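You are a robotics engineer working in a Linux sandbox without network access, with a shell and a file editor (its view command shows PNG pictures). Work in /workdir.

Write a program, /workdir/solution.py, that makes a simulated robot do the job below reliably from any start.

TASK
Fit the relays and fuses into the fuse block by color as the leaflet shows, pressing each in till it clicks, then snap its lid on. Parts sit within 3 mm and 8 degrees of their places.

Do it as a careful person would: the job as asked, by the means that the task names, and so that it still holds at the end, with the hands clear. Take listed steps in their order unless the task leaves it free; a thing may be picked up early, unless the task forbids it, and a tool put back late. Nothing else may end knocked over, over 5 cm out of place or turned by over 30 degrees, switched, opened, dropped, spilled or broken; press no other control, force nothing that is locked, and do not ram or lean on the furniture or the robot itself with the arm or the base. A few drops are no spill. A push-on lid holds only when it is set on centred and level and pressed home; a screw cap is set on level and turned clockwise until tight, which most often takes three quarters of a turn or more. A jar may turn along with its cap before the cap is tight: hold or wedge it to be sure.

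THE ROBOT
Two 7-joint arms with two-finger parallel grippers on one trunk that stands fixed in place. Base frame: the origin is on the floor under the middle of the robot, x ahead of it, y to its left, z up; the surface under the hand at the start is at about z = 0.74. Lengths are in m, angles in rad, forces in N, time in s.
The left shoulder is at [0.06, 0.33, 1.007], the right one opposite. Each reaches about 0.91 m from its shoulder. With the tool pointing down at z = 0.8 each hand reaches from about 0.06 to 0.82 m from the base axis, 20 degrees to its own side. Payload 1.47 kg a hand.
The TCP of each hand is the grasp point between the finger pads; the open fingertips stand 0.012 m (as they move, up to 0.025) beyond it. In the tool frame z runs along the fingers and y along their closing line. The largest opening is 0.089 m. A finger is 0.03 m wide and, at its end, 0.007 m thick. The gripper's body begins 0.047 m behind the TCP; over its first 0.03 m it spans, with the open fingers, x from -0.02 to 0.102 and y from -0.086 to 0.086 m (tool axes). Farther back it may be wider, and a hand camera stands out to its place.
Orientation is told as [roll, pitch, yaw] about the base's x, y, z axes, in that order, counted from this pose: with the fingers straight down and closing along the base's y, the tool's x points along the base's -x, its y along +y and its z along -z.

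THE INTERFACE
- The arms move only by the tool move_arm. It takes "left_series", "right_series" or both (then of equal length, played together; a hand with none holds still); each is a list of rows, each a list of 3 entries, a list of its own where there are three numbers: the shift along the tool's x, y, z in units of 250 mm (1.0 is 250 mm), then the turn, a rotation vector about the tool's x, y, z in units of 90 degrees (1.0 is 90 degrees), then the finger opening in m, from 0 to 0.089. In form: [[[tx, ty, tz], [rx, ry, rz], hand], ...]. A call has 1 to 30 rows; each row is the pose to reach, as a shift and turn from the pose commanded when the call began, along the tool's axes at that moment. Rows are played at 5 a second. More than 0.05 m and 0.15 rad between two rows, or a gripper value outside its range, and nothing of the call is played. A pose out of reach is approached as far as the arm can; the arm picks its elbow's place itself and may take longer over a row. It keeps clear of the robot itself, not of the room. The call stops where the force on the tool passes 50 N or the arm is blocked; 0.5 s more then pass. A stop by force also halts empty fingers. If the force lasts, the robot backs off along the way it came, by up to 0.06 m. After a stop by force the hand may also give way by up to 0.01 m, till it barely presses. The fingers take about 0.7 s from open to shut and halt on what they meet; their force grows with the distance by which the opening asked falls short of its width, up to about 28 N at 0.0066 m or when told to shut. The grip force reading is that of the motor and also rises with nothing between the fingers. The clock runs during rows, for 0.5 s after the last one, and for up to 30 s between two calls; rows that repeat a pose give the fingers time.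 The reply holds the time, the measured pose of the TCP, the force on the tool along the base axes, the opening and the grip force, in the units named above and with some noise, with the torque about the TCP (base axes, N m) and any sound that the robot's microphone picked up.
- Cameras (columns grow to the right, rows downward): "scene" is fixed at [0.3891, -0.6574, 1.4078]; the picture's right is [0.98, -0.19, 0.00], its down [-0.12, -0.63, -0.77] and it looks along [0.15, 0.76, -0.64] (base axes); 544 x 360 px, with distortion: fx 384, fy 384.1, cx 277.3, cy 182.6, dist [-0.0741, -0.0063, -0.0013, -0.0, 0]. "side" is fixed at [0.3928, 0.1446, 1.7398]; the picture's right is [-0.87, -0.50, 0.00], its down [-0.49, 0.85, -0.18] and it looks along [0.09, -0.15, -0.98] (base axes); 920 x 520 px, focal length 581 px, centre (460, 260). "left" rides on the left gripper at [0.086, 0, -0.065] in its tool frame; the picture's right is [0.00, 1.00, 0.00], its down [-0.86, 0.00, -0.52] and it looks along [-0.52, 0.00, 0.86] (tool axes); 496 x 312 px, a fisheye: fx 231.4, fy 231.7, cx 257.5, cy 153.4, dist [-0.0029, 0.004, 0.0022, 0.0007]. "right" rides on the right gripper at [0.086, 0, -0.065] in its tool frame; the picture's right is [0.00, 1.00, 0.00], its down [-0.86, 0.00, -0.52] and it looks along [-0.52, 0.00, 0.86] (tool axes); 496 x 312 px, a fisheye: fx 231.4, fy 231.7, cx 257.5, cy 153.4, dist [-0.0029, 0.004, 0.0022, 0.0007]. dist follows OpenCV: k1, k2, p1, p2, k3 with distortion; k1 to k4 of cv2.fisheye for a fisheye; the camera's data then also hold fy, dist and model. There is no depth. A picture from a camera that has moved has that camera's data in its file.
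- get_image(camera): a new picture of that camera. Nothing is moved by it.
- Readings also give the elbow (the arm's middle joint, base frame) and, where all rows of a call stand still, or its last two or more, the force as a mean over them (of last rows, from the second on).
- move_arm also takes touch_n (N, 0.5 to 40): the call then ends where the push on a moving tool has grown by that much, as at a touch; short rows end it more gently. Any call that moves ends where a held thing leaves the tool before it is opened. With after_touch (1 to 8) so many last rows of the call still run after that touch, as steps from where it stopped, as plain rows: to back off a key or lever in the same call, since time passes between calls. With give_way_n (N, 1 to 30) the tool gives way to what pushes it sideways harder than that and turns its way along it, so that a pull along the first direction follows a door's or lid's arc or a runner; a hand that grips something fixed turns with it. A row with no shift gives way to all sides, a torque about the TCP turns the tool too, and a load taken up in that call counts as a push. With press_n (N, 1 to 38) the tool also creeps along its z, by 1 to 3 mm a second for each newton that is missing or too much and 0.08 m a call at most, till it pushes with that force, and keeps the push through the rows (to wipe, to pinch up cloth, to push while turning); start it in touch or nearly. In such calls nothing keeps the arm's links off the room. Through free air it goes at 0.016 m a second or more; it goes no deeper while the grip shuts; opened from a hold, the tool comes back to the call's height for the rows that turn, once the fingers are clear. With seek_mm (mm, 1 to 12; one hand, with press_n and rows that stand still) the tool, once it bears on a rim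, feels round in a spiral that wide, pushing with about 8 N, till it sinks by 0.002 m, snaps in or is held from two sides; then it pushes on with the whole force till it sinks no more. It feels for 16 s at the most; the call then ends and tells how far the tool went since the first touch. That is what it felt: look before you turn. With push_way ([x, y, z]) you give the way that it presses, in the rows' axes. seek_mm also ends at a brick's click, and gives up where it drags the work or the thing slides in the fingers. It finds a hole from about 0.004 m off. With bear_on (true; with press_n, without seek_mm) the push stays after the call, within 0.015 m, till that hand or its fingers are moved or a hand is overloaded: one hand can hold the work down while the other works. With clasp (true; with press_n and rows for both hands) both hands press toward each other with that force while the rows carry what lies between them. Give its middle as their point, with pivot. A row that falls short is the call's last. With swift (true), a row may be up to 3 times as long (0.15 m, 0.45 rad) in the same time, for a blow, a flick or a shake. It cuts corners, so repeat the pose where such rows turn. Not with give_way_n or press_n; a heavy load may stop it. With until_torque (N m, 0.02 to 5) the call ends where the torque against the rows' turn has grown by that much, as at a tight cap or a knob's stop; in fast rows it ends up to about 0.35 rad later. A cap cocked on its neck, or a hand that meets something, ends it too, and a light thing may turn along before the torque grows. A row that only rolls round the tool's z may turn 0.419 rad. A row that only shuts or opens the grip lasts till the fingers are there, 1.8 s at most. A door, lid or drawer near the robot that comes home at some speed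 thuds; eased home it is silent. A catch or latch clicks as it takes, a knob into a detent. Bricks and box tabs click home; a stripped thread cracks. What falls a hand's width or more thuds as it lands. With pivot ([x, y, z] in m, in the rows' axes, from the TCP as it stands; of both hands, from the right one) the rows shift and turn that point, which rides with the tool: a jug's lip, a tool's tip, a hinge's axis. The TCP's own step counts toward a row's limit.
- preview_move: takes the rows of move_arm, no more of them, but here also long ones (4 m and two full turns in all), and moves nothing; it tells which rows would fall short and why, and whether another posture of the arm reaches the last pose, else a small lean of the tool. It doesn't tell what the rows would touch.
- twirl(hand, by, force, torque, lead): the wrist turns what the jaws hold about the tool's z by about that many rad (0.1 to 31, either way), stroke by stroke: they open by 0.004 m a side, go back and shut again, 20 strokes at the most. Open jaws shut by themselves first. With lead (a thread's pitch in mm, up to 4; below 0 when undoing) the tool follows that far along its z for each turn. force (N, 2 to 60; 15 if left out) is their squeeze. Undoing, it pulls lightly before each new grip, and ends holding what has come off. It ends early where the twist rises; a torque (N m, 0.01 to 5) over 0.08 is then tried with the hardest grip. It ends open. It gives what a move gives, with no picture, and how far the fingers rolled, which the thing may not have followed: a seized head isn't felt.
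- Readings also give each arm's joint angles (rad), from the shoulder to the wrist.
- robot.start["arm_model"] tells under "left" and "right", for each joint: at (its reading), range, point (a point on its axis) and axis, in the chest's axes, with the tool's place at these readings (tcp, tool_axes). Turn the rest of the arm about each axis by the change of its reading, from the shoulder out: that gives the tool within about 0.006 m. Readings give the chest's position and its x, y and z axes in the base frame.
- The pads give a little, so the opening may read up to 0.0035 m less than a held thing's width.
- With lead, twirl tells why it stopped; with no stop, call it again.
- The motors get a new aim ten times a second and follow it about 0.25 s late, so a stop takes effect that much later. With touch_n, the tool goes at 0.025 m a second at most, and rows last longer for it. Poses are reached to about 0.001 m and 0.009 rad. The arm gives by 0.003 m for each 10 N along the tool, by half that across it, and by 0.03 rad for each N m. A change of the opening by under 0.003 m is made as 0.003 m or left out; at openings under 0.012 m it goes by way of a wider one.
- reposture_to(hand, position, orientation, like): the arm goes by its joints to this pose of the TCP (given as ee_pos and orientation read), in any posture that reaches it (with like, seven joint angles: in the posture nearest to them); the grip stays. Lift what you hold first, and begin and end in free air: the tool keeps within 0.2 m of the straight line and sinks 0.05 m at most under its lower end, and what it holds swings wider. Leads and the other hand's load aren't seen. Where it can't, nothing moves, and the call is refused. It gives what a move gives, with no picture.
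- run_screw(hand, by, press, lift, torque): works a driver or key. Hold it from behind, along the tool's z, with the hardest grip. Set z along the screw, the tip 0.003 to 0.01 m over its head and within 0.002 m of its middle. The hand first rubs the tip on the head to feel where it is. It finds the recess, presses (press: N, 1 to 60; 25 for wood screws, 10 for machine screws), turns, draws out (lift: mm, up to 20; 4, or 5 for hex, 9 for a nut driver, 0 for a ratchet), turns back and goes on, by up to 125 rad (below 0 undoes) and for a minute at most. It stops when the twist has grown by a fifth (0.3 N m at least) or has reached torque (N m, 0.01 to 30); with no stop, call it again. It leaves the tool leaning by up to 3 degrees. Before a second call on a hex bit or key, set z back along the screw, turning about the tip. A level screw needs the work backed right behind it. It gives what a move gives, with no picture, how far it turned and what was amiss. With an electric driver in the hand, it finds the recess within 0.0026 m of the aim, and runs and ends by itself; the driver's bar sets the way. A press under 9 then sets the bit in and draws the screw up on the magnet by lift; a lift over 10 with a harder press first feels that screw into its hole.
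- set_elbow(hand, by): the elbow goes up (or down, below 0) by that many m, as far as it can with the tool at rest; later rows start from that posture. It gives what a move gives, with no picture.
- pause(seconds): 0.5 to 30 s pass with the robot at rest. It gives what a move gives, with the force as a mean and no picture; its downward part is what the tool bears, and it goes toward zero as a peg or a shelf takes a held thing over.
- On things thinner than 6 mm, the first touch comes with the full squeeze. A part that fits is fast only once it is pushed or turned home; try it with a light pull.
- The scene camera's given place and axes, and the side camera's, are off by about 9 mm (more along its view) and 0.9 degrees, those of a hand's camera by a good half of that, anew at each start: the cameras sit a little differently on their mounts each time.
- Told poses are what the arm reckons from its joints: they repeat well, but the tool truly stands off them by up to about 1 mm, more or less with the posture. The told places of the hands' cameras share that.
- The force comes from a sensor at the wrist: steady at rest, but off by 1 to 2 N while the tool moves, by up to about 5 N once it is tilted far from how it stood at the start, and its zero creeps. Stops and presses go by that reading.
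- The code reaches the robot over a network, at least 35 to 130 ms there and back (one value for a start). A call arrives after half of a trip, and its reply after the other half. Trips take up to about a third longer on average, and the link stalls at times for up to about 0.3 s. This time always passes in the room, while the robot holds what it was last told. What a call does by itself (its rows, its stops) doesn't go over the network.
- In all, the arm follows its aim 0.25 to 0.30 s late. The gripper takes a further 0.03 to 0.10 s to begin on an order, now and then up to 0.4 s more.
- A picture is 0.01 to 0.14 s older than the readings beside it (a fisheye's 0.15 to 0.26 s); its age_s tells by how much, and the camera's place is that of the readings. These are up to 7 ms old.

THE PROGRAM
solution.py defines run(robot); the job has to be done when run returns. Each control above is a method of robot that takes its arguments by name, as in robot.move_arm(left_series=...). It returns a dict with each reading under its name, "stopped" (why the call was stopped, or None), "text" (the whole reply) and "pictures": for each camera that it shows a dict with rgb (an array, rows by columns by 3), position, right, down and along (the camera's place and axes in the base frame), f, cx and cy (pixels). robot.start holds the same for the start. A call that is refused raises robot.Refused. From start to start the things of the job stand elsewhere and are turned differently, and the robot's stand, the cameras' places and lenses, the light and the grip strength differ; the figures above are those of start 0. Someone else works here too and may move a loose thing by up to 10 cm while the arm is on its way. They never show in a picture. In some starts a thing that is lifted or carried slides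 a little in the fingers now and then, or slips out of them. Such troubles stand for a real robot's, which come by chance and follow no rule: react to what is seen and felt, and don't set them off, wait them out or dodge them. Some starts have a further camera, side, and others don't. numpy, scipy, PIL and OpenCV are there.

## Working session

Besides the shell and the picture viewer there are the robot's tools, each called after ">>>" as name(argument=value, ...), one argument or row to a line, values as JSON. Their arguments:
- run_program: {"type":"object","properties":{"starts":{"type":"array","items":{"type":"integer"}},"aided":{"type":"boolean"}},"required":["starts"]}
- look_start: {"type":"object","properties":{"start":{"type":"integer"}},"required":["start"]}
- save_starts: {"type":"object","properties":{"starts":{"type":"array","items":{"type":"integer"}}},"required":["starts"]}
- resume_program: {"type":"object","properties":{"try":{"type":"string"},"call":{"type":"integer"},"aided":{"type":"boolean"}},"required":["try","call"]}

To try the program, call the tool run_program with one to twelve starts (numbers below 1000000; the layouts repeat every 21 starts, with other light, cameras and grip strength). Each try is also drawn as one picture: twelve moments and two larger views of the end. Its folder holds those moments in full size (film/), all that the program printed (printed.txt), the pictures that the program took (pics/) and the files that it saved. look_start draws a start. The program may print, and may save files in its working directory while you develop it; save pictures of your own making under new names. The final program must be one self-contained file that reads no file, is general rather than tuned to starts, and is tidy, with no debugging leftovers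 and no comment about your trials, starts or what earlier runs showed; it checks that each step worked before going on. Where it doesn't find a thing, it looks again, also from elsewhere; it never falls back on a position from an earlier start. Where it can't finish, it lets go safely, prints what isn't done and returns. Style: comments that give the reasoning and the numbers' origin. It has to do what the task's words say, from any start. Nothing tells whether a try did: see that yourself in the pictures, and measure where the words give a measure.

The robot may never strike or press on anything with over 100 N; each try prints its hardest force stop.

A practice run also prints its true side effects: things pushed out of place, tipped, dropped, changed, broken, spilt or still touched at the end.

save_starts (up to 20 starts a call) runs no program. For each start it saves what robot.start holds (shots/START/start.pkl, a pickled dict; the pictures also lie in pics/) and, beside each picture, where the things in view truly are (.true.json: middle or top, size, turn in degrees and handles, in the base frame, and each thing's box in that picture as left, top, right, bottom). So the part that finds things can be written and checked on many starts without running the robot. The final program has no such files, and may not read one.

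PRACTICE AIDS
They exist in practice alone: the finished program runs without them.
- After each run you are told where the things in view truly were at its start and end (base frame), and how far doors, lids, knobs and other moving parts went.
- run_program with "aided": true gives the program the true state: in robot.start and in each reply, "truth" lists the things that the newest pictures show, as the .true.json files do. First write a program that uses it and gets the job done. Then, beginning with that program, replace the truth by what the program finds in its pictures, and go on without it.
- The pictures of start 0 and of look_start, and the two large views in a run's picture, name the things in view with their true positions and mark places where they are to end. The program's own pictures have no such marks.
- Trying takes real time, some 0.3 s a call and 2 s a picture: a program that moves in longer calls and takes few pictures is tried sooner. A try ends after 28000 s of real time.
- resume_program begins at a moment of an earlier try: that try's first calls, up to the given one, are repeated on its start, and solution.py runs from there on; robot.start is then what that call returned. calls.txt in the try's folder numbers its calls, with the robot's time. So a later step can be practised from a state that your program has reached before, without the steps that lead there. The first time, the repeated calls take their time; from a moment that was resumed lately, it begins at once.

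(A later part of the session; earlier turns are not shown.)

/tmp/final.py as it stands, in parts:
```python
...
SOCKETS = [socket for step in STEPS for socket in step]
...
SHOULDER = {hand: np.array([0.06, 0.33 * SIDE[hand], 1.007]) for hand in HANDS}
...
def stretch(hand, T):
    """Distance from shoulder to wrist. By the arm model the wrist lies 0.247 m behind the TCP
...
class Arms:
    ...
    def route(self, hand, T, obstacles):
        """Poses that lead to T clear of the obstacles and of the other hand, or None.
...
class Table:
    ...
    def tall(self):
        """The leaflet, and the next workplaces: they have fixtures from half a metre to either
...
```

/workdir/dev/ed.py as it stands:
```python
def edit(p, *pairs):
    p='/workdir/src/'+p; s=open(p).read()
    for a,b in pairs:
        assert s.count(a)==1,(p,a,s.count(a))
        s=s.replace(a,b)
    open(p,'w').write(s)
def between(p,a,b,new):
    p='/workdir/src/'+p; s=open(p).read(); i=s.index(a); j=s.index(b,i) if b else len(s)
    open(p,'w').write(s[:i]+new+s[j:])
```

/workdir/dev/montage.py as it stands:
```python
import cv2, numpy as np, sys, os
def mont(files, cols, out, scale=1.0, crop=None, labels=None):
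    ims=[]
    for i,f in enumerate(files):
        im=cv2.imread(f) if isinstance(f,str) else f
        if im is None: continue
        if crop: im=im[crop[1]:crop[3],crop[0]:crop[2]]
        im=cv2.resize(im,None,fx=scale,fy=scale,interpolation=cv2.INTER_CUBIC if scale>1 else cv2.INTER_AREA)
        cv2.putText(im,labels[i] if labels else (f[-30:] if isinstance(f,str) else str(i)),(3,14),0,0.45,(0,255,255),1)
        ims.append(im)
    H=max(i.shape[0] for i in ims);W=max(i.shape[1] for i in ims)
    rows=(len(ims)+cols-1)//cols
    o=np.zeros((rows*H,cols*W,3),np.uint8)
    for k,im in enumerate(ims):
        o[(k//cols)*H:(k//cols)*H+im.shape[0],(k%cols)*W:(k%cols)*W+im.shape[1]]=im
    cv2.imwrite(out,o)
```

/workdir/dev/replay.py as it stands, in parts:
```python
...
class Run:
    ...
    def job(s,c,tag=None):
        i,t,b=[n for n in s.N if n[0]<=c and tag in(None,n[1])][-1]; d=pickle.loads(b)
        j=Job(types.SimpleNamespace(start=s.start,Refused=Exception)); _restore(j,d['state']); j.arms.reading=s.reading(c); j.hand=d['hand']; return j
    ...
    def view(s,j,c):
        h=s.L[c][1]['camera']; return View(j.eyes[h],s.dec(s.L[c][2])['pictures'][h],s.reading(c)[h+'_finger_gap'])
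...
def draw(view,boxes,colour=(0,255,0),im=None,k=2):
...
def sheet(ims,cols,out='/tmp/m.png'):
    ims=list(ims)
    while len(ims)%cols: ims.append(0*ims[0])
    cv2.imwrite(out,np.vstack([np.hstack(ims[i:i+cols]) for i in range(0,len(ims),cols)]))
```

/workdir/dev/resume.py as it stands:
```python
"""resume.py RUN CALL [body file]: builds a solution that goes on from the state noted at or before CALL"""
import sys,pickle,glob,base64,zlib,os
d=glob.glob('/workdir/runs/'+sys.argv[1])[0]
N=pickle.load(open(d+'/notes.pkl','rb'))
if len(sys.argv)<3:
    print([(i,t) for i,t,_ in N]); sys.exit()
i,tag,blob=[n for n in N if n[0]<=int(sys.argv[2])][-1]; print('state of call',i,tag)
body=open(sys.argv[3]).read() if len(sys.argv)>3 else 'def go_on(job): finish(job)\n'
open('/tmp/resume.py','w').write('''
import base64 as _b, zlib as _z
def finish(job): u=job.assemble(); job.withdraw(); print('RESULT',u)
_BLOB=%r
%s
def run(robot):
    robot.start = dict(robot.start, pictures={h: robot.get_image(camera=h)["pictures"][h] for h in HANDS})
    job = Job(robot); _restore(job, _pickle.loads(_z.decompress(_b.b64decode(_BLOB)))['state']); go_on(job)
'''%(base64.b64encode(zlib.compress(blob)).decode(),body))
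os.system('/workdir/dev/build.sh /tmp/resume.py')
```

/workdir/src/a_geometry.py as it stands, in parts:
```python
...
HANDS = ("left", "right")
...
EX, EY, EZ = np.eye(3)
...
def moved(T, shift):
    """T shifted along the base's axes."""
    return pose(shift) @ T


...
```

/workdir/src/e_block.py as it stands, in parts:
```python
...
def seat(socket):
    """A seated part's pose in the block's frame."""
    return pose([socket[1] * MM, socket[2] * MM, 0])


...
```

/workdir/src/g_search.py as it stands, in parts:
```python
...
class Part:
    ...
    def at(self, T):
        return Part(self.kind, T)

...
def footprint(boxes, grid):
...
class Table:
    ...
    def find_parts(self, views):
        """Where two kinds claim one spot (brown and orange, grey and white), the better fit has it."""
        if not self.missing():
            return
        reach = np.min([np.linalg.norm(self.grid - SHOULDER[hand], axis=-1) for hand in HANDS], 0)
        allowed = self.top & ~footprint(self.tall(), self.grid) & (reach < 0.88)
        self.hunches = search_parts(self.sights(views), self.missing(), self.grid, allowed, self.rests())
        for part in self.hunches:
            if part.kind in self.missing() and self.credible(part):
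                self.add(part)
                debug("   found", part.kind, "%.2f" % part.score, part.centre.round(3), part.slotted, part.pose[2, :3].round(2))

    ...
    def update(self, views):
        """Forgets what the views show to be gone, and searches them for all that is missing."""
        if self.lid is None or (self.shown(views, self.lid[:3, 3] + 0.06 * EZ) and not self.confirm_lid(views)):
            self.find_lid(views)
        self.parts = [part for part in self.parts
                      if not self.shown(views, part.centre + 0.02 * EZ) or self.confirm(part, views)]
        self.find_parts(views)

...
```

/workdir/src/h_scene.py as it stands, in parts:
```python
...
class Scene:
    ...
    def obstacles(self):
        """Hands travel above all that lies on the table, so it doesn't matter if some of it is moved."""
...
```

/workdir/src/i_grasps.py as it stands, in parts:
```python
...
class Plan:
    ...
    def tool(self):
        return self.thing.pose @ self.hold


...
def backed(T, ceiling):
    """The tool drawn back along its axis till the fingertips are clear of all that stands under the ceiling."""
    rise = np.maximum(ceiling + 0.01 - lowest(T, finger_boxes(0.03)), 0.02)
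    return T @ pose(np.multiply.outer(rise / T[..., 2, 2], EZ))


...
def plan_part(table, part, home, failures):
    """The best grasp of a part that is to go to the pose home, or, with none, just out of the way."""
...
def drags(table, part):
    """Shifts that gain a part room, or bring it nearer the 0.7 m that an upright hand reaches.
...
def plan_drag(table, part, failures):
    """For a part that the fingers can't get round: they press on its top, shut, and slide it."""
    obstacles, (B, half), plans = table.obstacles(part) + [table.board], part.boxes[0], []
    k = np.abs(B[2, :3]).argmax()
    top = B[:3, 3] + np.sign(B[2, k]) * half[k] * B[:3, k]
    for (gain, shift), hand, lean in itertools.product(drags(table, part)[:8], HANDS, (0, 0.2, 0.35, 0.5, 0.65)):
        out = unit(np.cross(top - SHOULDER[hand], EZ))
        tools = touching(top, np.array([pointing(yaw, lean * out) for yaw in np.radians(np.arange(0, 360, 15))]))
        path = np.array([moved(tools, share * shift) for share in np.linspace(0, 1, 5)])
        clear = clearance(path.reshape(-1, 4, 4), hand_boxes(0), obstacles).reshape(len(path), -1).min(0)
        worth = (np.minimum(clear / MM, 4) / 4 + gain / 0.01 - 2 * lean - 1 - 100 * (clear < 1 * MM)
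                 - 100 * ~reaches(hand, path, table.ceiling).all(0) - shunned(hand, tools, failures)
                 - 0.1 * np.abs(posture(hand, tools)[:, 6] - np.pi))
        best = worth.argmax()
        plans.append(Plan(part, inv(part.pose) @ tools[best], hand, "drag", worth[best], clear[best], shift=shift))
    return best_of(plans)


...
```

```bash
cd /workdir && grep -n "blue" runs/037_start117/debug.txt | head -30 | cut -c1-220; sed -n 125,145p runs/037_start117/debug.txt | cut -c1-200; cd dev; export OMP_NUM_THREADS=1 OPENBLAS_NUM_THREADS=1; cat lib.py | head -20; python - <<'E'
from replay import *
r=Run('037_start117')
for c in range(440,560):
    x=r.L[c][2]
    if isinstance(x,dict):
        t=[t for t in x.get('truth',[]) if 'blue' in t['name']]
        if t or 470<c<485: print(c,r.L[c][0],x.get('t'),np.round(x.get('left_ee_pos',0),3),[(q['name'],np.round(q['centre'],3)) for q in t])
E
```

```text
11:  98    found blue 0.94 [0.835 0.18  0.745] False [0. 1. 0.]
134: 466 blue move left room 7.0 worth 3.7 t 739.0
135: 470    confirm blue 0.94 1.27 [ 0.  -0.6]
138: 480 blue part: the fingers got no proper hold
139: 480 TROUBLE blue part the fingers got no proper hold 
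147: 537    refit blue [('0.13', [-6.0, 8.0, -24.0], [0.0, 1.0, 0.0]), ('0.06', [-7.0, 14.0, -32.0], [0.41, 0.31, -0.86])]
148: 544    refit blue [('0.17', [2.0, 0.0, 0.0], [0.0, 0.0, 1.0]), ('0.17', [2.0, 0.0, 0.0], [0.0, 0.0, 1.0])]
149: 544 blue part: it is nowhere to be seen
150: 544 TROUBLE blue part it is nowhere to be seen 
156: 589    refit blue [('0.10', [9.0, -8.0, -24.0], [0.0, 1.0, 0.0]), ('0.06', [2.0, 2.0, 0.0], [0.0, 0.0, 1.0])]
157: 596    refit blue [('0.08', [6.0, -2.0, 0.0], [0.0, 0.0, 1.0]), ('0.08', [6.0, -2.0, 0.0], [0.0, 0.0, 1.0])]
158: 596 blue part: it is nowhere to be seen
159: 596 TROUBLE blue part it is nowhere to be seen 
166: 645    refit blue [('0.09', [-6.0, 7.0, -24.0], [0.0, 1.0, 0.0]), ('0.05', [-13.0, -2.0, 0.0], [0.0, 0.0, 1.0])]
167: 652    refit blue [('0.15', [-3.0, 2.0, -24.0], [0.0, 1.0, 0.0]), ('0.11', [2.0, 3.0, -30.0], [0.35, 0.36, -0.86])]
168: 652 blue part: it is nowhere to be seen
169: 652 TROUBLE blue part it is nowhere to be seen 
175: 698    refit blue [('0.11', [-1.0, -0.0, 0.0], [0.0, 0.0, 1.0]), ('0.11', [-1.0, -0.0, 0.0], [0.0, 0.0, 1.0])]
176: 705    refit blue [('0.10', [8.0, -8.0, -24.0], [0.0, 1.0, 0.0]), ('0.06', [2.0, 1.0, 0.0], [0.0, 0.0, 1.0])]
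177: 705 blue part: it is nowhere to be seen
178: 705 TROUBLE blue part it is nowhere to be seen 
184: 753    refit blue [('0.15', [2.0, 2.0, 0.0], [0.0, 0.0, 1.0]), ('0.15', [2.0, 2.0, 0.0], [0.0, 0.0, 1.0])]
185: 761    refit blue [('0.12', [-7.0, 6.0, -24.0], [0.0, 1.0, 0.0]), ('0.08', [-0.0, -1.0, 0.0], [0.0, 0.0, 1.0])]
186: 761 blue part: it is nowhere to be seen
187: 761 TROUBLE blue part it is nowhere to be seen 
275:1070    refit blue [('0.14', [-3.0, 1.0, -24.0], [0.0, 1.0, 0.0]), ('0.11', [2.0, 2.0, -30.0], [0.39, 0.35, -0.85])]
276:1077    refit blue [('0.10', [-11.0, -3.0, 0.0], [0.0, 0.0, 1.0]), ('0.10', [-11.0, -3.0, 0.0], [0.0, 0.0, 1.0])]
277:1077 blue part: it is nowhere to be seen
278:1077 TROUBLE blue part it is nowhere to be seen 
279:1126    refit blue [('0.12', [-1.0, 1.0, 0.0], [0.0, 0.0, 1.0]), ('0.12', [-1.0, 1.0, 0.0], [0.0, 0.0, 1.0])]
 433 green fit left room 7.0 worth 8.5 t 688.4
 438    confirm green 1.07 0.72 [0.  0.2]
 445    take left fit short 0.3 [-0.1  0.2 -0.5]
 446    gap 8.8 of 9.0 [-0.2  0.  -0.4]
 454       ~truth at socket err(tool) [-0.7  0.  -0.6] tilt 0 vs 1 yaw 90.0
 456       press 9 give_way_n [ 0.6 -0.   5.4] [-2.6  2.3  8.7] 
 457       press 15 give_way_n [-0.1  0.4  3.8] [-0.7  1.2 13.8] 
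 458    heard: snap
 458       press 19 pivot [ 0.1  0.3 -0.2] [-2.5  2.5 19. ] 
 466 blue move left room 7.0 worth 3.7 t 739.0
 470    confirm blue 0.94 1.27 [ 0.  -0.6]
 477    take left move short 0.6 [-0.6  0.1  0.2]
 478    gap 0.0 of 29.0 [-0.6  0.   0.2]
 480 blue part: the fingers got no proper hold
 480 TROUBLE blue part the fingers got no proper hold 
 490    confirm red 1.21 1.31 [-0.6 -0.1]
 490    confirm white 1.09 1.32 [-0.1  0. ]
 531    confirm red 1.21 1.31 [0.1 0.1]
 531    confirm yellow 1.14 1.19 [-0.2 -0.2]
 531    confirm white 1.09 1.23 [0.2 0.2]
 531    confirm brown 1.07 1.29 [-0.5 -0.1]
import sys,glob,time,pickle,json,os
sys.path.insert(0,'/workdir/dev')
from cam import load,truth
from montage import mont
debug=lambda *a:None
for _f in sorted(glob.glob('/workdir/src/[a-y]_*.py')):
    exec(compile(open(_f).read(),_f,'exec'),globals())
np.set_printoptions(precision=4,suppress=True,linewidth=160)
def toolof(st,h): return pose(st[h+'_ee_pos'],Rotation.from_euler('xyz',st[h+'_orientation']).as_matrix()@DOWN)
def bgr(x): return np.clip(x[...,::-1],0,255).astype(np.uint8).copy()
def getlog(run):
    d=sorted(glob.glob(f'/workdir/runs/{run}*'))[0] if '/' not in run else run
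    L=pickle.load(open(d+'/log.pkl','rb'))
    for n,k,r in L:
        if isinstance(r,dict):
            for p in r.get('pictures',{}).values(): p['rgb']=cv2.imdecode(p['rgb'],1)
    return L
def tail(L,a,b=None):
    for i,(n,k,r) in list(enumerate(L))[a:b]:
        if n=='move_arm' and isinstance(r,dict):
440 move_arm 701.7 [0.602 0.135 0.833] [('blue fuse', array([0.83 , 0.184, 0.744]))]
441 move_arm 702.7 [0.603 0.136 0.833] [('blue fuse', array([0.83 , 0.184, 0.744]))]
442 move_arm 705.0 [0.603 0.136 0.793] [('blue fuse', array([0.83 , 0.184, 0.744]))]
443 move_arm 706.1 [0.602 0.136 0.795] [('blue fuse', array([0.83 , 0.184, 0.744]))]
444 move_arm 707.1 [0.602 0.136 0.793] [('blue fuse', array([0.83 , 0.184, 0.744]))]
445 move_arm 708.1 [0.602 0.136 0.793] [('blue fuse', array([0.83 , 0.184, 0.744]))]
446 move_arm 709.5 [0.602 0.136 0.793] [('blue fuse', array([0.83 , 0.184, 0.744]))]
447 move_arm 711.7 [0.603 0.135 0.857] [('blue fuse', array([0.83 , 0.184, 0.744]))]
448 move_arm 715.3 [ 0.56  -0.069  0.856] [('blue fuse', array([0.83 , 0.184, 0.744]))]
449 move_arm 717.4 [ 0.561 -0.07   0.823] [('blue fuse', array([0.83 , 0.184, 0.744]))]
450 move_arm 718.4 [ 0.561 -0.07   0.823] [('blue fuse', array([0.83 , 0.184, 0.744]))]
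451 move_arm 719.4 [ 0.561 -0.07   0.823] [('blue fuse', array([0.83 , 0.184, 0.744]))]
452 move_arm 720.4 [ 0.56  -0.069  0.823] [('blue fuse', array([0.83 , 0.184, 0.744]))]
453 move_arm 721.2 [ 0.56  -0.069  0.823] [('blue fuse', array([0.83 , 0.184, 0.744]))]
454 get_image None 0 [('blue fuse', array([0.83 , 0.184, 0.744]))]
455 move_arm 722.3 [ 0.56  -0.069  0.823] [('blue fuse', array([0.83 , 0.184, 0.744]))]
456 move_arm 724.3 [ 0.561 -0.07   0.812] [('blue fuse', array([0.83 , 0.184, 0.744]))]
457 move_arm 726.3 [ 0.561 -0.069  0.81 ] [('blue fuse', array([0.83 , 0.184, 0.744]))]
458 move_arm 728.9 [ 0.561 -0.07   0.806] [('blue fuse', array([0.83 , 0.184, 0.744]))]
459 move_arm 730.1 [ 0.561 -0.07   0.806] [('blue fuse', array([0.83 , 0.184, 0.744]))]
460 move_arm 731.3 [ 0.561 -0.069  0.806] [('blue fuse', array([0.83 , 0.184, 0.744]))]
461 move_arm 732.5 [ 0.561 -0.07   0.806] [('blue fuse', array([0.83 , 0.184, 0.744]))]
462 move_arm 733.7 [ 0.561 -0.07   0.806] [('blue fuse', array([0.83 , 0.184, 0.744]))]
463 move_arm 734.9 [ 0.561 -0.07   0.806] [('blue fuse', array([0.83 , 0.184, 0.744]))]
464 move_arm 736.1 [ 0.561 -0.07   0.806] [('blue fuse', array([0.83 , 0.184, 0.744]))]
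465 move_arm 737.4 [ 0.559 -0.069  0.805] [('blue fuse', array([0.83 , 0.184, 0.744]))]
466 move_arm 739.0 [ 0.56  -0.068  0.834] [('blue fuse', array([0.83 , 0.184, 0.744]))]
467 move_arm 744.2 [0.787 0.171 0.876] [('blue fuse', array([0.83 , 0.184, 0.744]))]
468 move_arm 745.6 [0.812 0.198 0.837] [('blue fuse', array([0.83 , 0.184, 0.744]))]
469 move_arm 746.4 [0.813 0.198 0.837] [('blue fuse', array([0.83 , 0.184, 0.744]))]
470 get_image None 0 [('blue fuse', array([0.83 , 0.184, 0.744]))]
471 move_arm 747.6 [0.813 0.196 0.837] [('blue fuse', array([0.83 , 0.184, 0.744]))]
472 move_arm 748.7 [0.813 0.198 0.837] [('blue fuse', array([0.83 , 0.184, 0.744]))]
473 move_arm 749.7 [0.813 0.197 0.837] [('blue fuse', array([0.83 , 0.184, 0.744]))]
474 move_arm 753.2 [0.834 0.181 0.771] [('blue fuse', array([0.9  , 0.181, 0.744]))]
475 move_arm 754.2 [0.834 0.18  0.77 ] [('blue fuse', array([0.9  , 0.181, 0.744]))]
476 move_arm 755.2 [0.834 0.18  0.772] [('blue fuse', array([0.9  , 0.181, 0.744]))]
477 move_arm 756.3 [0.834 0.18  0.77 ] [('blue fuse', array([0.9  , 0.181, 0.744]))]
478 move_arm 757.7 [0.834 0.18  0.77 ] [('blue fuse', array([0.9  , 0.181, 0.744]))]
479 move_arm 759.1 [0.834 0.18  0.77 ] [('blue fuse', array([0.9  , 0.181, 0.744]))]
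480 move_arm 761.3 [0.812 0.197 0.837] [('blue fuse', array([0.9  , 0.181, 0.744]))]
481 move_arm 766.0 [0.752 0.205 0.938] [('blue fuse', array([0.9  , 0.181, 0.744]))]
482 move_arm 770.2 [0.788 0.194 0.898] [('blue fuse', array([0.9  , 0.181, 0.744]))]
483 move_arm 771.0 [0.788 0.194 0.897] [('blue fuse', array([0.9  , 0.181, 0.744]))]
484 get_image None 0 [('blue fuse', array([0.9  , 0.181, 0.744]))]
485 move_arm 774.5 [0.781 0.191 0.896] [('blue fuse', array([0.9  , 0.181, 0.744]))]
486 move_arm 775.3 [0.781 0.191 0.896] [('blue fuse', array([0.9  , 0.181, 0.744]))]
487 get_image None 0 [('blue fuse', array([0.9  , 0.181, 0.744]))]
488 move_arm 778.8 [0.784 0.183 0.898] [('blue fuse', array([0.9  , 0.181, 0.744]))]
489 move_arm 779.6 [0.784 0.183 0.897] [('blue fuse', array([0.9  , 0.181, 0.744]))]
490 get_image None 0 [('blue fuse', array([0.9  , 0.181, 0.744]))]
491 move_arm 783.4 [0.727 0.225 0.932] [('blue fuse', array([0.9  , 0.181, 0.744]))]
492 set_elbow 784.4 [0.728 0.226 0.932] [('blue fuse', array([0.9  , 0.181, 0.744]))]
493 move_arm 785.2 [0.727 0.226 0.931] [('blue fuse', array([0.9  , 0.181, 0.744]))]
494 get_image None 0 [('blue fuse', array([0.9  , 0.181, 0.744]))]
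495 move_arm 787.9 [0.465 0.222 0.933] [('blue fuse', array([0.9  , 0.181, 0.744]))]
496 move_arm 788.7 [0.466 0.222 0.933] [('blue fuse', array([0.9  , 0.181, 0.744]))]
497 get_image None 0 [('blue fuse', array([0.9  , 0.181, 0.744]))]
498 move_arm 792.2 [0.422 0.024 0.934] [('blue fuse', array([0.9  , 0.181, 0.744]))]
499 move_arm 793.0 [0.422 0.024 0.933] [('blue fuse', array([0.9  , 0.181, 0.744]))]
500 get_image None 0 [('blue fuse', array([0.9  , 0.181, 0.744]))]
501 move_arm 796.4 [0.474 0.218 0.932] [('blue fuse', array([0.9  , 0.181, 0.744]))]
502 move_arm 797.2 [0.474 0.218 0.932] [('blue fuse', array([0.9  , 0.181, 0.744]))]
503 get_image None 0 [('blue fuse', array([0.9  , 0.181, 0.744]))]
504 move_arm 799.7 [0.736 0.221 0.934] [('blue fuse', array([0.9  , 0.181, 0.744]))]
505 move_arm 800.5 [0.736 0.222 0.934] [('blue fuse', array([0.9  , 0.181, 0.744]))]
506 get_image None 0 [('blue fuse', array([0.9  , 0.181, 0.744]))]
507 move_arm 802.6 [0.666 0.036 0.932] [('blue fuse', array([0.9  , 0.181, 0.744]))]
508 move_arm 803.4 [0.666 0.036 0.932] [('blue fuse', array([0.9  , 0.181, 0.744]))]
509 get_image None 0 [('blue fuse', array([0.9  , 0.181, 0.744]))]
510 move_arm 807.1 [0.381 0.451 1.   ] [('blue fuse', array([0.9  , 0.181, 0.744]))]
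511 set_elbow 808.4 [0.382 0.45  1.   ] [('blue fuse', array([0.9  , 0.181, 0.744]))]
512 move_arm 812.8 [0.382 0.451 1.   ] [('blue fuse', array([0.9  , 0.181, 0.744]))]
513 move_arm 813.6 [0.382 0.451 1.   ] [('blue fuse', array([0.9  , 0.181, 0.744]))]
514 get_image None 0 [('blue fuse', array([0.9  , 0.181, 0.744]))]
515 move_arm 816.3 [0.382 0.451 1.   ] [('blue fuse', array([0.9  , 0.181, 0.744]))]
516 move_arm 817.1 [0.382 0.451 1.   ] [('blue fuse', array([0.9  , 0.181, 0.744]))]
517 get_image None 0 [('blue fuse', array([0.9  , 0.181, 0.744]))]
518 move_arm 820.6 [0.382 0.451 1.   ] [('blue fuse', array([0.9  , 0.181, 0.744]))]
519 move_arm 821.4 [0.382 0.451 1.   ] [('blue fuse', array([0.9  , 0.181, 0.744]))]
520 get_image None 0 [('blue fuse', array([0.9  , 0.181, 0.744]))]
521 move_arm 824.9 [0.382 0.451 1.   ] [('blue fuse', array([0.9  , 0.181, 0.744]))]
522 set_elbow 825.8 [0.382 0.451 1.   ] [('blue fuse', array([0.9  , 0.181, 0.744]))]
523 move_arm 826.6 [0.382 0.451 1.   ] [('blue fuse', array([0.9  , 0.181, 0.744]))]
524 get_image None 0 [('blue fuse', array([0.9  , 0.181, 0.744]))]
525 move_arm 829.0 [0.382 0.451 1.   ] [('blue fuse', array([0.9  , 0.181, 0.744]))]
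526 set_elbow 830.1 [0.381 0.451 1.   ] [('blue fuse', array([0.9  , 0.181, 0.744]))]
527 move_arm 830.9 [0.381 0.451 1.   ] [('blue fuse', array([0.9  , 0.181, 0.744]))]
528 get_image None 0 [('blue fuse', array([0.9  , 0.181, 0.744]))]
529 move_arm 833.0 [0.381 0.451 1.   ] [('blue fuse', array([0.9  , 0.181, 0.744]))]
530 move_arm 833.8 [0.381 0.451 1.   ] [('blue fuse', array([0.9  , 0.181, 0.744]))]
531 get_image None 0 [('blue fuse', array([0.9  , 0.181, 0.744]))]
532 move_arm 845.2 [0.382 0.451 1.   ] [('blue fuse', array([0.9  , 0.181, 0.744]))]
533 move_arm 846.0 [0.382 0.451 1.   ] [('blue fuse', array([0.9  , 0.181, 0.744]))]
534 get_image None 0 [('blue fuse', array([0.9  , 0.181, 0.744]))]
535 move_arm 849.1 [0.382 0.451 1.   ] [('blue fuse', array([0.9  , 0.181, 0.744]))]
536 move_arm 849.9 [0.382 0.451 1.   ] [('blue fuse', array([0.9  , 0.181, 0.744]))]
537 get_image None 0 [('blue fuse', array([0.9  , 0.181, 0.744]))]
538 move_arm 855.7 [0.382 0.451 1.   ] [('blue fuse', array([0.9  , 0.181, 0.744]))]
539 move_arm 858.7 [0.48  0.17  0.857] [('blue fuse', array([0.9  , 0.181, 0.744]))]
540 move_arm 859.5 [0.48  0.17  0.857] [('blue fuse', array([0.9  , 0.181, 0.744]))]
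541 get_image None 0 [('blue fuse', array([0.9  , 0.181, 0.744]))]
542 move_arm 862.6 [0.442 0.17  0.846] [('blue fuse', array([0.9  , 0.181, 0.744]))]
543 move_arm 863.4 [0.442 0.17  0.846] [('blue fuse', array([0.9  , 0.181, 0.744]))]
544 get_image None 0 [('blue fuse', array([0.9  , 0.181, 0.744]))]
545 move_arm 868.1 [0.734 0.112 0.932] [('blue fuse', array([0.9  , 0.181, 0.744]))]
546 move_arm 868.9 [0.734 0.112 0.932] [('blue fuse', array([0.9  , 0.181, 0.744]))]
547 get_image None 0 [('blue fuse', array([0.9  , 0.181, 0.744]))]
548 move_arm 871.4 [0.472 0.106 0.934] [('blue fuse', array([0.9  , 0.181, 0.744]))]
549 move_arm 872.2 [0.472 0.105 0.934] [('blue fuse', array([0.9  , 0.181, 0.744]))]
550 get_image None 0 [('blue fuse', array([0.9  , 0.181, 0.744]))]
551 move_arm 875.7 [ 0.424 -0.102  0.932] [('blue fuse', array([0.9  , 0.181, 0.744]))]
552 move_arm 876.5 [ 0.425 -0.102  0.933] [('blue fuse', array([0.9  , 0.181, 0.744]))]
553 get_image None 0 [('blue fuse', array([0.9  , 0.181, 0.744]))]
554 move_arm 880.0 [0.469 0.096 0.932] [('blue fuse', array([0.9  , 0.181, 0.744]))]
555 move_arm 880.8 [0.469 0.095 0.933] [('blue fuse', array([0.9  , 0.181, 0.744]))]
556 get_image None 0 [('blue fuse', array([0.9  , 0.181, 0.744]))]
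557 move_arm 883.2 [0.731 0.102 0.932] [('blue fuse', array([0.9  , 0.181, 0.744]))]
558 move_arm 884.1 [0.731 0.102 0.932] [('blue fuse', array([0.9  , 0.181, 0.744]))]
559 get_image None 0 [('blue fuse', array([0.9  , 0.181, 0.744]))]
```

```bash
cd /workdir/dev; export OMP_NUM_THREADS=1 OPENBLAS_NUM_THREADS=1; python - <<'E'
from replay import *
r=Run('037_start117')
print([(i,t) for i,t,_ in r.N][:40])
j=r.job(480)
print(j.block, j.table.leaflet, j.table.board)
print([t for t in r.L[484][2]['truth'] if 'blue' in t['name'] or 'leaf' in t['name']])
ims=[draw(r.view(j,c),j.table.tall()[:1]) for c in (470,484,487,490)]
sheet(ims,2)
E
cat /workdir/src/b_things.py
```

```text
[(98, 'recover'), (98, 'fit'), (120, 'measure'), (132, 'measure'), (132, 'insert'), (142, 'push'), (154, 'recover'), (154, 'fit'), (175, 'measure'), (187, 'measure'), (187, 'insert'), (195, 'push'), (207, 'recover'), (207, 'fit'), (229, 'measure'), (239, 'measure'), (239, 'insert'), (247, 'push'), (260, 'recover'), (261, 'fit'), (300, 'recover'), (300, 'fit'), (329, 'measure'), (339, 'measure'), (339, 'insert'), (348, 'push'), (360, 'recover'), (360, 'fit'), (401, 'measure'), (413, 'measure'), (413, 'insert'), (420, 'push'), (433, 'recover'), (433, 'fit'), (447, 'insert'), (454, 'push'), (466, 'recover'), (466, 'fit'), (480, 'recover'), (480, 'fit')]
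[[ 1.     -0.0022  0.      0.5899]
 [ 0.0022  1.      0.     -0.0698]
 [ 0.      0.      1.      0.7704]
 [ 0.      0.      0.      1.    ]] [[ 0.8823  0.0039  0.4706  0.8402]
 [-0.0034  1.     -0.0018 -0.0698]
 [-0.4706  0.      0.8823  0.7404]
 [ 0.      0.      0.      1.    ]] (array([[ 1.    , -0.0022,  0.    ,  0.6221],
       [ 0.0022,  1.    ,  0.    , -0.1597],
       [ 0.    ,  0.    ,  1.    ,  0.7204],
       [ 0.    ,  0.    ,  0.    ,  1.    ]]), array([0.384, 0.412, 0.02 ]))
[{'name': 'blue fuse', 'centre': [0.9, 0.181, 0.744], 'size': [0.009, 0.029, 0.034], 'yaw': 145.0, 'tilt': 90, 'foot_top_z': [0.74, 0.749]}, {'name': 'fuse block leaflet', 'centre': [0.935, -0.07, 0.873], 'size': [0.42, 0.193, 0.265], 'yaw': -90.0, 'tilt': 0, 'foot_top_z': [0.74, 1.005]}]


# ---------------------------------------------------------------- the things
# Sizes are in mm and were measured on the kit. Where things stand is always looked up.

class Shape:
    """A fuse or relay. Its frame: x across the width, y through the thickness, z from the
    blades to the head, with the origin where the blades leave the body."""

    def __init__(self, width, thickness, length, blade_x, blade_y, blade_width):
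        self.size = np.array([width, thickness, length]) * MM
        self.body = box((-width / 2, width / 2), (-thickness / 2, thickness / 2), (0, length))
        self.blades = [box((x - blade_width / 2, x + blade_width / 2), (y - 0.5, y + 0.5), (-12, 0))
                       for x in (-blade_x, blade_x) for y in sorted({-blade_y, blade_y})]
        self.boxes = [self.body] + self.blades
        self.hull = box((-width / 2, width / 2), (-thickness / 2, thickness / 2), (-12, length))


BLADE = 12 * MM
FUSE = Shape(29, 9, 22, 8.3, 0, 8)
BIG_RELAY = Shape(28, 28, 25, 6.2, 5.6, 6.3)
SMALL_RELAY = Shape(23, 16, 25, 5, 4, 4.8)

# Each part's shape, and its red, green and blue under a light in which the table's wood reads WOOD.
WOOD = np.array([170.0, 152.0, 125.0])
KINDS = {
    "black": (BIG_RELAY, (36, 36, 38)), "grey": (BIG_RELAY, (146, 148, 151)),
    "teal": (SMALL_RELAY, (60, 148, 155)), "purple": (SMALL_RELAY, (116, 80, 160)),
    "red": (FUSE, (178, 56, 52)), "yellow": (FUSE, (195, 176, 70)), "blue": (FUSE, (56, 108, 186)),
    "green": (FUSE, (62, 148, 82)), "brown": (FUSE, (118, 82, 54)), "orange": (FUSE, (205, 130, 60)),
    "white": (FUSE, (211, 212, 213)),
}

# The leaflet's steps 2 to 5: colour and socket (x, y) in the block's frame. That frame lies in
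# the middle of the top face, with x from the fuse row to the relay row.
STEPS = (
    (("grey", 25, 36), ("black", 25, 82), ("black", 25, -10)),
    (("teal", 25, -88), ("purple", 25, -52)),
    (("green", -29, 0), ("blue", -29, 28), ("yellow", -29, 56), ("red", -29, 84)),
    (("white", -29, -84), ("orange", -29, -56), ("brown", -29, -28)),
)
SOCKETS = [socket for step in STEPS for socket in step]

BLOCK_HEIGHT = 30 * MM
COLLAR_HEIGHT, COLLAR_PLAY, COLLAR_WALL = 5.0, 0.5, 2.0
BLOCK_BODY = box((-55, 55), (-115, 115), (-30, 0))
BLOCK_BOXES = [BLOCK_BODY,
               box((-59, 59), (-119, 119), (-9, -6)),         # the ledge that takes the lid
               box((-11, 11), (-137, 137), (-30, -24)),       # bolted tabs
               box((-47, 42), (-99, 99), (0, COLLAR_HEIGHT))]  # all collars
STRIP_BOX = box((-135, 135), (-20, 20), (0, 17))
# The leaflet's frame lies in its face, at the middle of its foot; it leans back by 28 degrees.
LEAFLET_LEAN, LEAFLET_FACE = turn(0.49 * EY), box((0, 1), (-210, 210), (0, 300))
LEAFLET_STAND = box((0, 175), (-210, 210), (0, 300))
LID_BODY, LID_HANDLE = box((-58, 58), (-118, 118), (0, 37)), box((-6, 6), (-32.5, 32.5), (37, 55))
LID_BOXES = [LID_BODY, LID_HANDLE]
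LID_OVERLAP = 6 * MM    # its rim comes down over the block as far as the ledge
# How high things stand on the table: the lid with its handle, and a seated relay, are 55 mm tall.
# Once it has been let go of, the lid may lie on the block (79 mm), or aslant on the relays.
HEADROOM, LID_HEADROOM = 58 * MM, 100 * MM


class LID:
    """As a thing to be held, the lid is its handle."""
    body, hull, boxes = LID_HANDLE, LID_HANDLE, LID_BOXES


def fingertip(gap):
    """How far the tips stand beyond the TCP: they swing on links as the jaws close."""
    return np.interp(gap / MM, (0, 15, 29, 45, 60, 89), (25, 25.5, 25, 23.7, 21.2, 12.3)) * MM


def finger_boxes(gap):
    g, t = gap / MM / 2, fingertip(gap) / MM
    return [box((-x, x), (s * g, s * (g + y)), (t - back, t - front))
            for s in (-1, 1)
            for x, y, front, back in ((15, 6.5, 0, 40), (11, 13.5, 10, 45), (18, 18, 40, 55))]


def hand_boxes(gap):
    """The gripper in its tool frame: fingers, links, body, wrist, side box and camera."""
    links = np.interp(gap / MM, (0, 40, 89), (55, 74, 88))
    return finger_boxes(gap) + [
        box((-12, 12), (-links, links), (-90, fingertip(gap) / MM - 54)),
        box((-38, 38), (-56, 56), (-130, -47)), box((-50, 50), (-50, 50), (-290, -130)),
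        box((-58, -30), (-20, 20), (-123, -83)), box((30, 115), (-16, 16), (-125, -62))]
```

View /tmp/m.png

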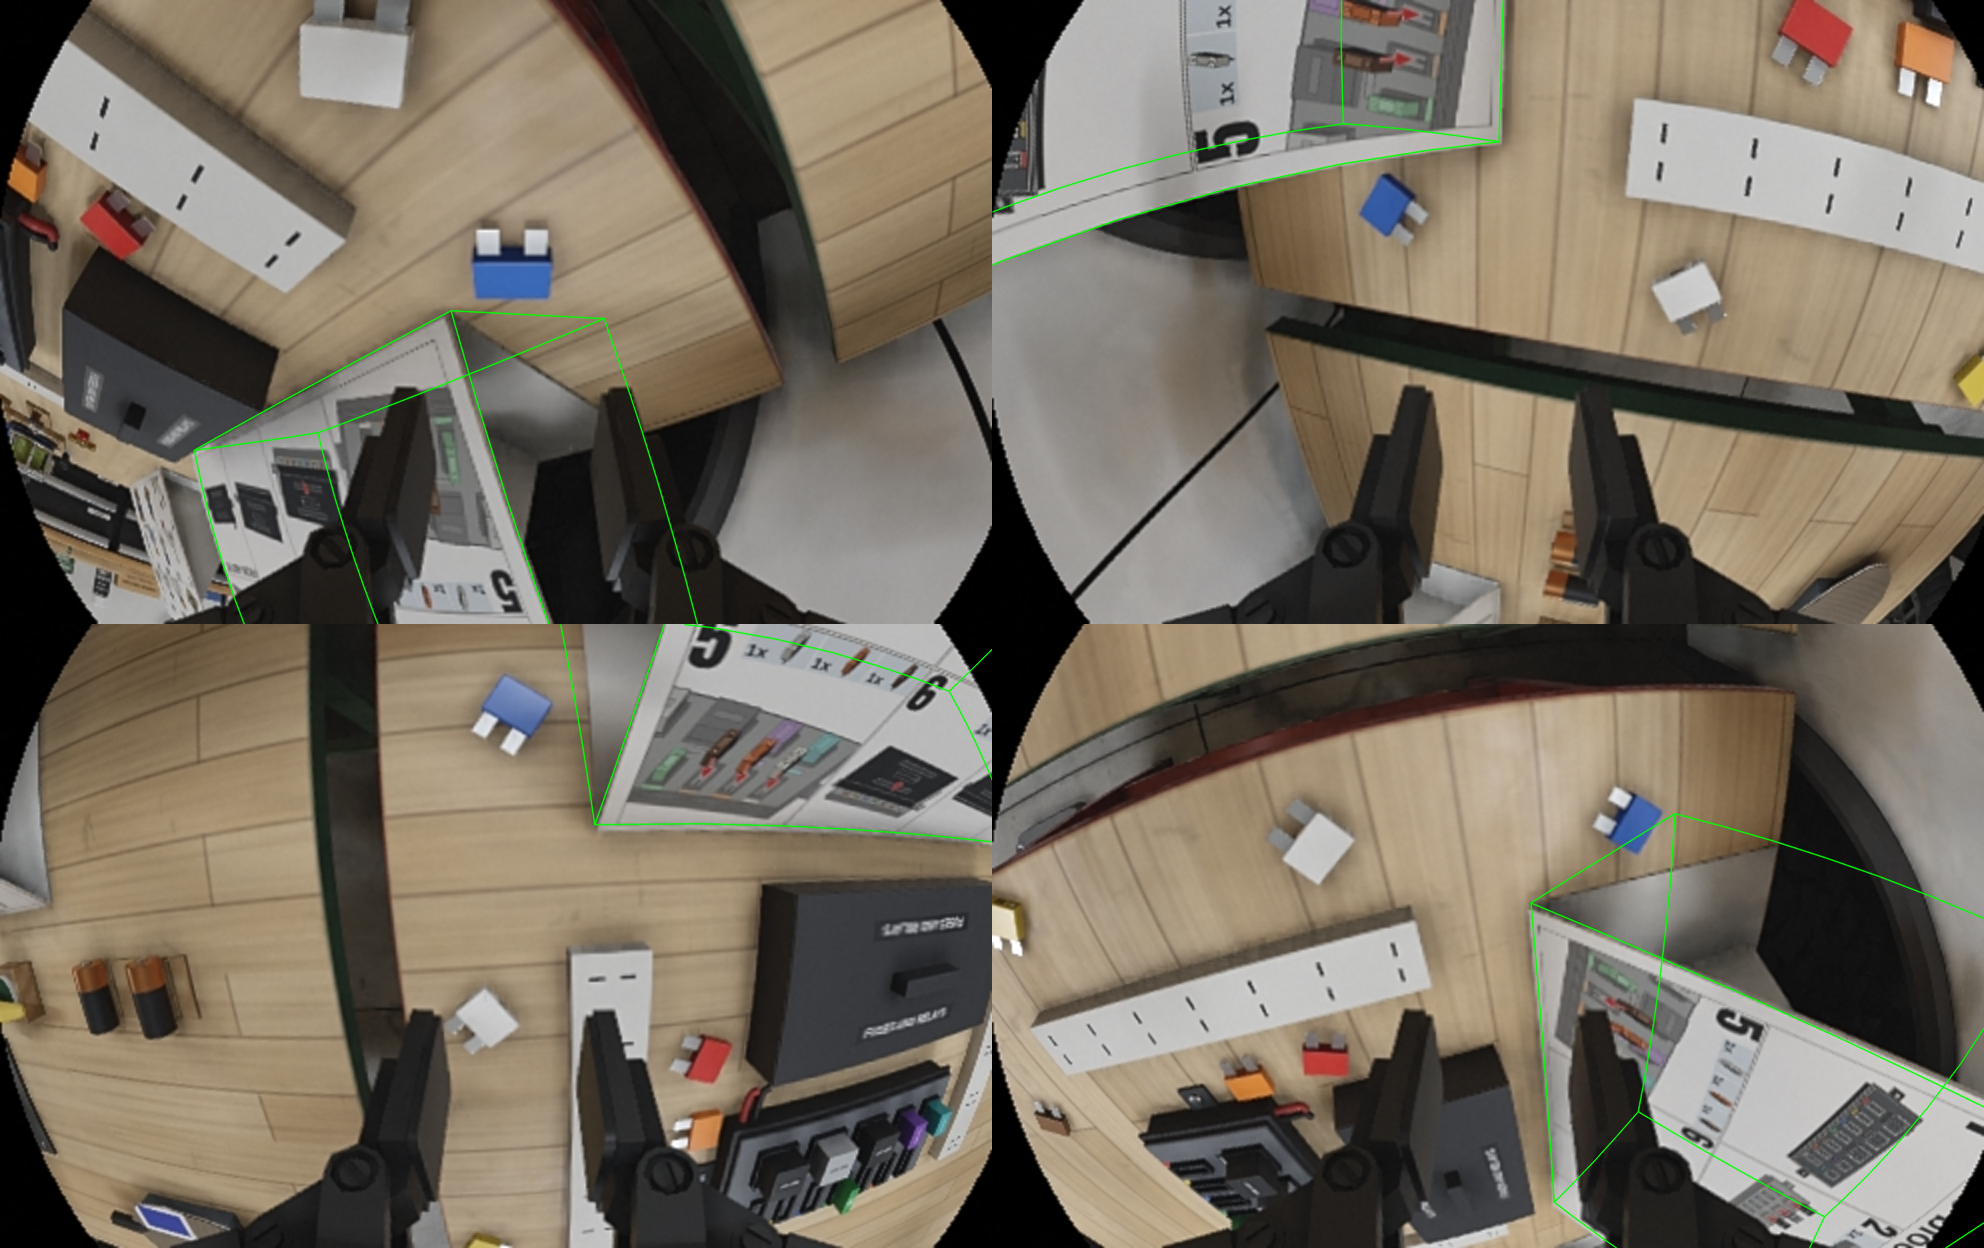

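```bash
cd /workdir/dev; export OMP_NUM_THREADS=1 OPENBLAS_NUM_THREADS=1; python - <<'E'
from ed import *
edit('g_search.py',('''        reach = np.min([np.linalg.norm(self.grid - SHOULDER[hand], axis=-1) for hand in HANDS], 0)
        allowed = self.top & ~footprint(self.tall(), self.grid) & (reach < 0.88)
''','''        reach = np.min([np.linalg.norm(self.grid - SHOULDER[hand], axis=-1) for hand in HANDS], 0)
        allowed = self.top & ~footprint(self.tall(), self.grid) & (reach < 0.94)    # 0.91 m and the fingertips
'''))
from replay import *
r=Run('037_start117')
j=r.job(480)
import lib
lib.debug=print
views=[r.view(j,c) for c in (484,487,490)]
t=time.time(); j.table.update(views); print(time.time()-t)
p=[p for p in j.table.parts if p.kind=='blue'][0]
home=j.block@seat(SOCKETS[6])
def show(pl):
    return None if pl is None else (pl.use,pl.hand,round(pl.worth,2),round(pl.room*1e3,1),pl.shift,np.degrees(np.arccos(-pl.tool[2,2])).round(),stretch(pl.hand,pl.tool).round(3))
print(show(plan_part(j.table,p,home,j.failures)),show(plan_drag(j.table,p,j.failures)))
for dx in (-0.04,-0.03,-0.02,-0.01,0,0.01,0.02,0.03):
    q=p.at(moved(p.pose,dx*EX)); j.table.parts.remove(p); j.table.parts.append(q)
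    t=time.time()
    print(q.centre, show(plan_part(j.table,q,home,j.failures)),show(plan_drag(j.table,q,j.failures)),time.time()-t)
    j.table.parts.remove(q); j.table.parts.append(p)
E
```

```text
   confirm red 1.21 1.31 [-0.6 -0.1]
   confirm white 1.09 1.32 [-0.1  0. ]
   found blue 1.48 [0.904 0.178 0.745] False [0. 1. 0.]
2.3911960124969482
('move', 'left', np.float64(2.88), np.float64(7.0), None, np.float64(45.0), np.float64(0.638)) None
[0.864  0.1775 0.7449] ('move', 'left', np.float64(3.21), np.float64(6.1), None, np.float64(30.0), np.float64(0.633)) ('drag', 'left', np.float64(0.97), np.float64(8.9), array([-0.0483,  0.0129,  0.    ]), np.float64(29.0), np.float64(0.637)) 1.6586940288543701
[0.874  0.1775 0.7449] ('move', 'left', np.float64(2.94), np.float64(7.0), None, np.float64(45.0), np.float64(0.609)) ('drag', 'left', np.float64(0.84), np.float64(6.5), array([-0.0483,  0.0129,  0.    ]), np.float64(29.0), np.float64(0.64)) 1.6097757816314697
[0.884  0.1775 0.7449] ('move', 'left', np.float64(2.92), np.float64(7.0), None, np.float64(45.0), np.float64(0.619)) ('drag', 'left', np.float64(0.68), np.float64(6.4), array([-0.0483,  0.0129,  0.    ]), np.float64(37.0), np.float64(0.63)) 1.5956532955169678
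[0.894  0.1775 0.7449] ('move', 'left', np.float64(2.9), np.float64(7.0), None, np.float64(45.0), np.float64(0.628)) ('drag', 'left', np.float64(0.61), np.float64(7.9), array([-0.0483,  0.0129,  0.    ]), np.float64(37.0), np.float64(0.639)) 1.642559289932251
[0.904  0.1775 0.7449] ('move', 'left', np.float64(2.88), np.float64(7.0), None, np.float64(45.0), np.float64(0.638)) None 1.749985694885254
[0.914  0.1775 0.7449] None None 1.5428087711334229
[0.924  0.1775 0.7449] None None 1.5882413387298584
[0.934  0.1775 0.7449] None None 1.6117732524871826
```

```bash
cd /workdir/dev; export OMP_NUM_THREADS=1 OPENBLAS_NUM_THREADS=1; python - <<'E'
from ed import *
edit('i_grasps.py',('''    for (gain, shift), hand, lean in itertools.product(drags(table, part)[:8], HANDS, (0, 0.2, 0.35, 0.5, 0.65)):
''','''    leans = (0, 0.2, 0.35, 0.5, 0.65, 0.8, 1.0)
    for (gain, shift), hand, lean in itertools.product(drags(table, part)[:8], HANDS, leans):
'''))
from replay import *
r=Run('037_start117')
j=r.job(480)
import lib
views=[r.view(j,c) for c in (484,487,490)]
t=time.time(); j.table.update(views); print(time.time()-t)
p=[p for p in j.table.parts if p.kind=='blue'][0]
home=j.block@seat(SOCKETS[6])
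def show(pl):
    return None if pl is None else (pl.use,pl.hand,round(float(pl.worth),2),round(float(pl.room*1e3),1),pl.shift,float(np.degrees(np.arccos(-pl.tool[2,2])).round()),float(stretch(pl.hand,pl.tool).round(3)), j.arms.route(pl.hand,backed(pl.tool,j.ceiling),j.obstacles()) is not None)
for dx in (0,0.01,0.02,0.03,0.04):
    q=p.at(moved(p.pose,dx*EX)); j.table.parts.remove(p); j.table.parts.append(q)
    t=time.time()
    print(q.centre, np.linalg.norm(q.centre-SHOULDER['left']), show(plan_part(j.table,q,home,j.failures)),show(plan_drag(j.table,q,j.failures)),time.time()-t)
    j.table.parts.remove(q); j.table.parts.append(p)
E
cd /workdir; sed -n 478,484p runs/037_start117/calls.txt | cut -c1-150; python dev/resume.py 037_start117 480
```

```text
2.5132651329040527
[0.904  0.1775 0.7449] 0.8967880425154864 ('move', 'left', 2.88, 7.0, None, 45.0, 0.638, True) ('drag', 'left', 0.33, 6.2, array([-0.0483,  0.0129,  0.    ]), 46.0, 0.631, True) 2.1135683059692383
[0.914  0.1775 0.7449] 0.90620543659011 None ('drag', 'left', 0.28, 4.5, array([-0.0483,  0.0129,  0.    ]), 46.0, 0.638, True) 1.9991850852966309
[0.924  0.1775 0.7449] 0.9156351857656989 None ('drag', 'left', -0.43, 2.7, array([-0.0483,  0.0129,  0.    ]), 57.0, 0.636, True) 1.9326813220977783
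[0.934  0.1775 0.7449] 0.92507691221806 None None 1.8002398014068604
[0.944  0.1775 0.7449] 0.934530252921549 None None 1.8624153137207031
478 757.7 s move_arm
479 759.1 s move_arm
480 761.3 s move_arm
481 766.0 s move_arm
482 770.2 s move_arm
483 771.0 s move_arm
484 771.0 s get_image
state of call 480 fit
```

>>> resume_program(
  try="037_start117",
  call=480,
  aided=true,
)

```text
start 117: the program ran to its end; ended at 1434 s after 435 calls; force stops 0; side effects: none; picture: runs/038_start117/film.png
truly, at the start (base frame, m): red fuse middle [0.7, 0.073, 0.744], turned 69.0 degrees; yellow fuse middle [0.531, 0.22, 0.744], turned -120.0 degrees; blue fuse middle [0.83, 0.184, 0.744], turned 141.0 degrees; green fuse middle [0.603, 0.135, 0.762], turned 0.0 degrees; brown fuse middle [0.43, 0.064, 0.744], turned 60.0 degrees; orange fuse middle [0.639, 0.068, 0.744], turned 90.0 degrees; white fuse middle [0.737, 0.207, 0.744], turned 127.0 degrees; black relay middle [0.603, -0.364, 0.754], turned 70.0 degrees; grey relay middle [0.431, -0.183, 0.754], turned -111.0 degrees; black relay middle [0.373, -0.197, 0.754], turned -4.0 degrees; purple relay middle [0.8, -0.247, 0.748], turned 60.0 degrees; teal relay middle [0.65, -0.209, 0.748], turned -175.0 degrees; fuse block lid middle [0.75, -0.081, 0.767], turned -89.0 degrees; decoy wing middle [0.516, 0.5, 0.759], turned -180.0 degrees; spacer sleeve middle [0.553, -0.49, 0.751], turned -90.0 degrees
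truly, at the end (base frame, m): red fuse middle [0.561, 0.014, 0.775], turned 90.0 degrees; yellow fuse middle [0.561, -0.014, 0.775], turned 90.0 degrees; blue fuse middle [0.561, -0.042, 0.775], turned -90.0 degrees; green fuse middle [0.561, -0.07, 0.775], turned 90.0 degrees; brown fuse middle [0.561, -0.098, 0.775], turned 90.0 degrees; orange fuse middle [0.561, -0.126, 0.775], turned -90.0 degrees; white fuse middle [0.561, -0.154, 0.775], turned 90.0 degrees; black relay middle [0.615, -0.08, 0.777], turned -90.0 degrees; grey relay middle [0.615, -0.033, 0.777], turned -90.0 degrees; black relay middle [0.615, 0.012, 0.777], turned -90.0 degrees; purple relay middle [0.615, -0.122, 0.777], turned 90.0 degrees; teal relay middle [0.615, -0.158, 0.777], turned -90.0 degrees; fuse block lid middle [0.59, -0.07, 0.791], turned -90.0 degrees; decoy wing middle [0.516, 0.5, 0.759], turned -180.0 degrees; spacer sleeve middle [0.553, -0.49, 0.751], turned -90.0 degrees; main gear middle [0.553, -0.565, 0.744], turned -90.0 degrees
 269 TROUBLE orange part it slipped out of the right hand 
 435 RESULT []
```

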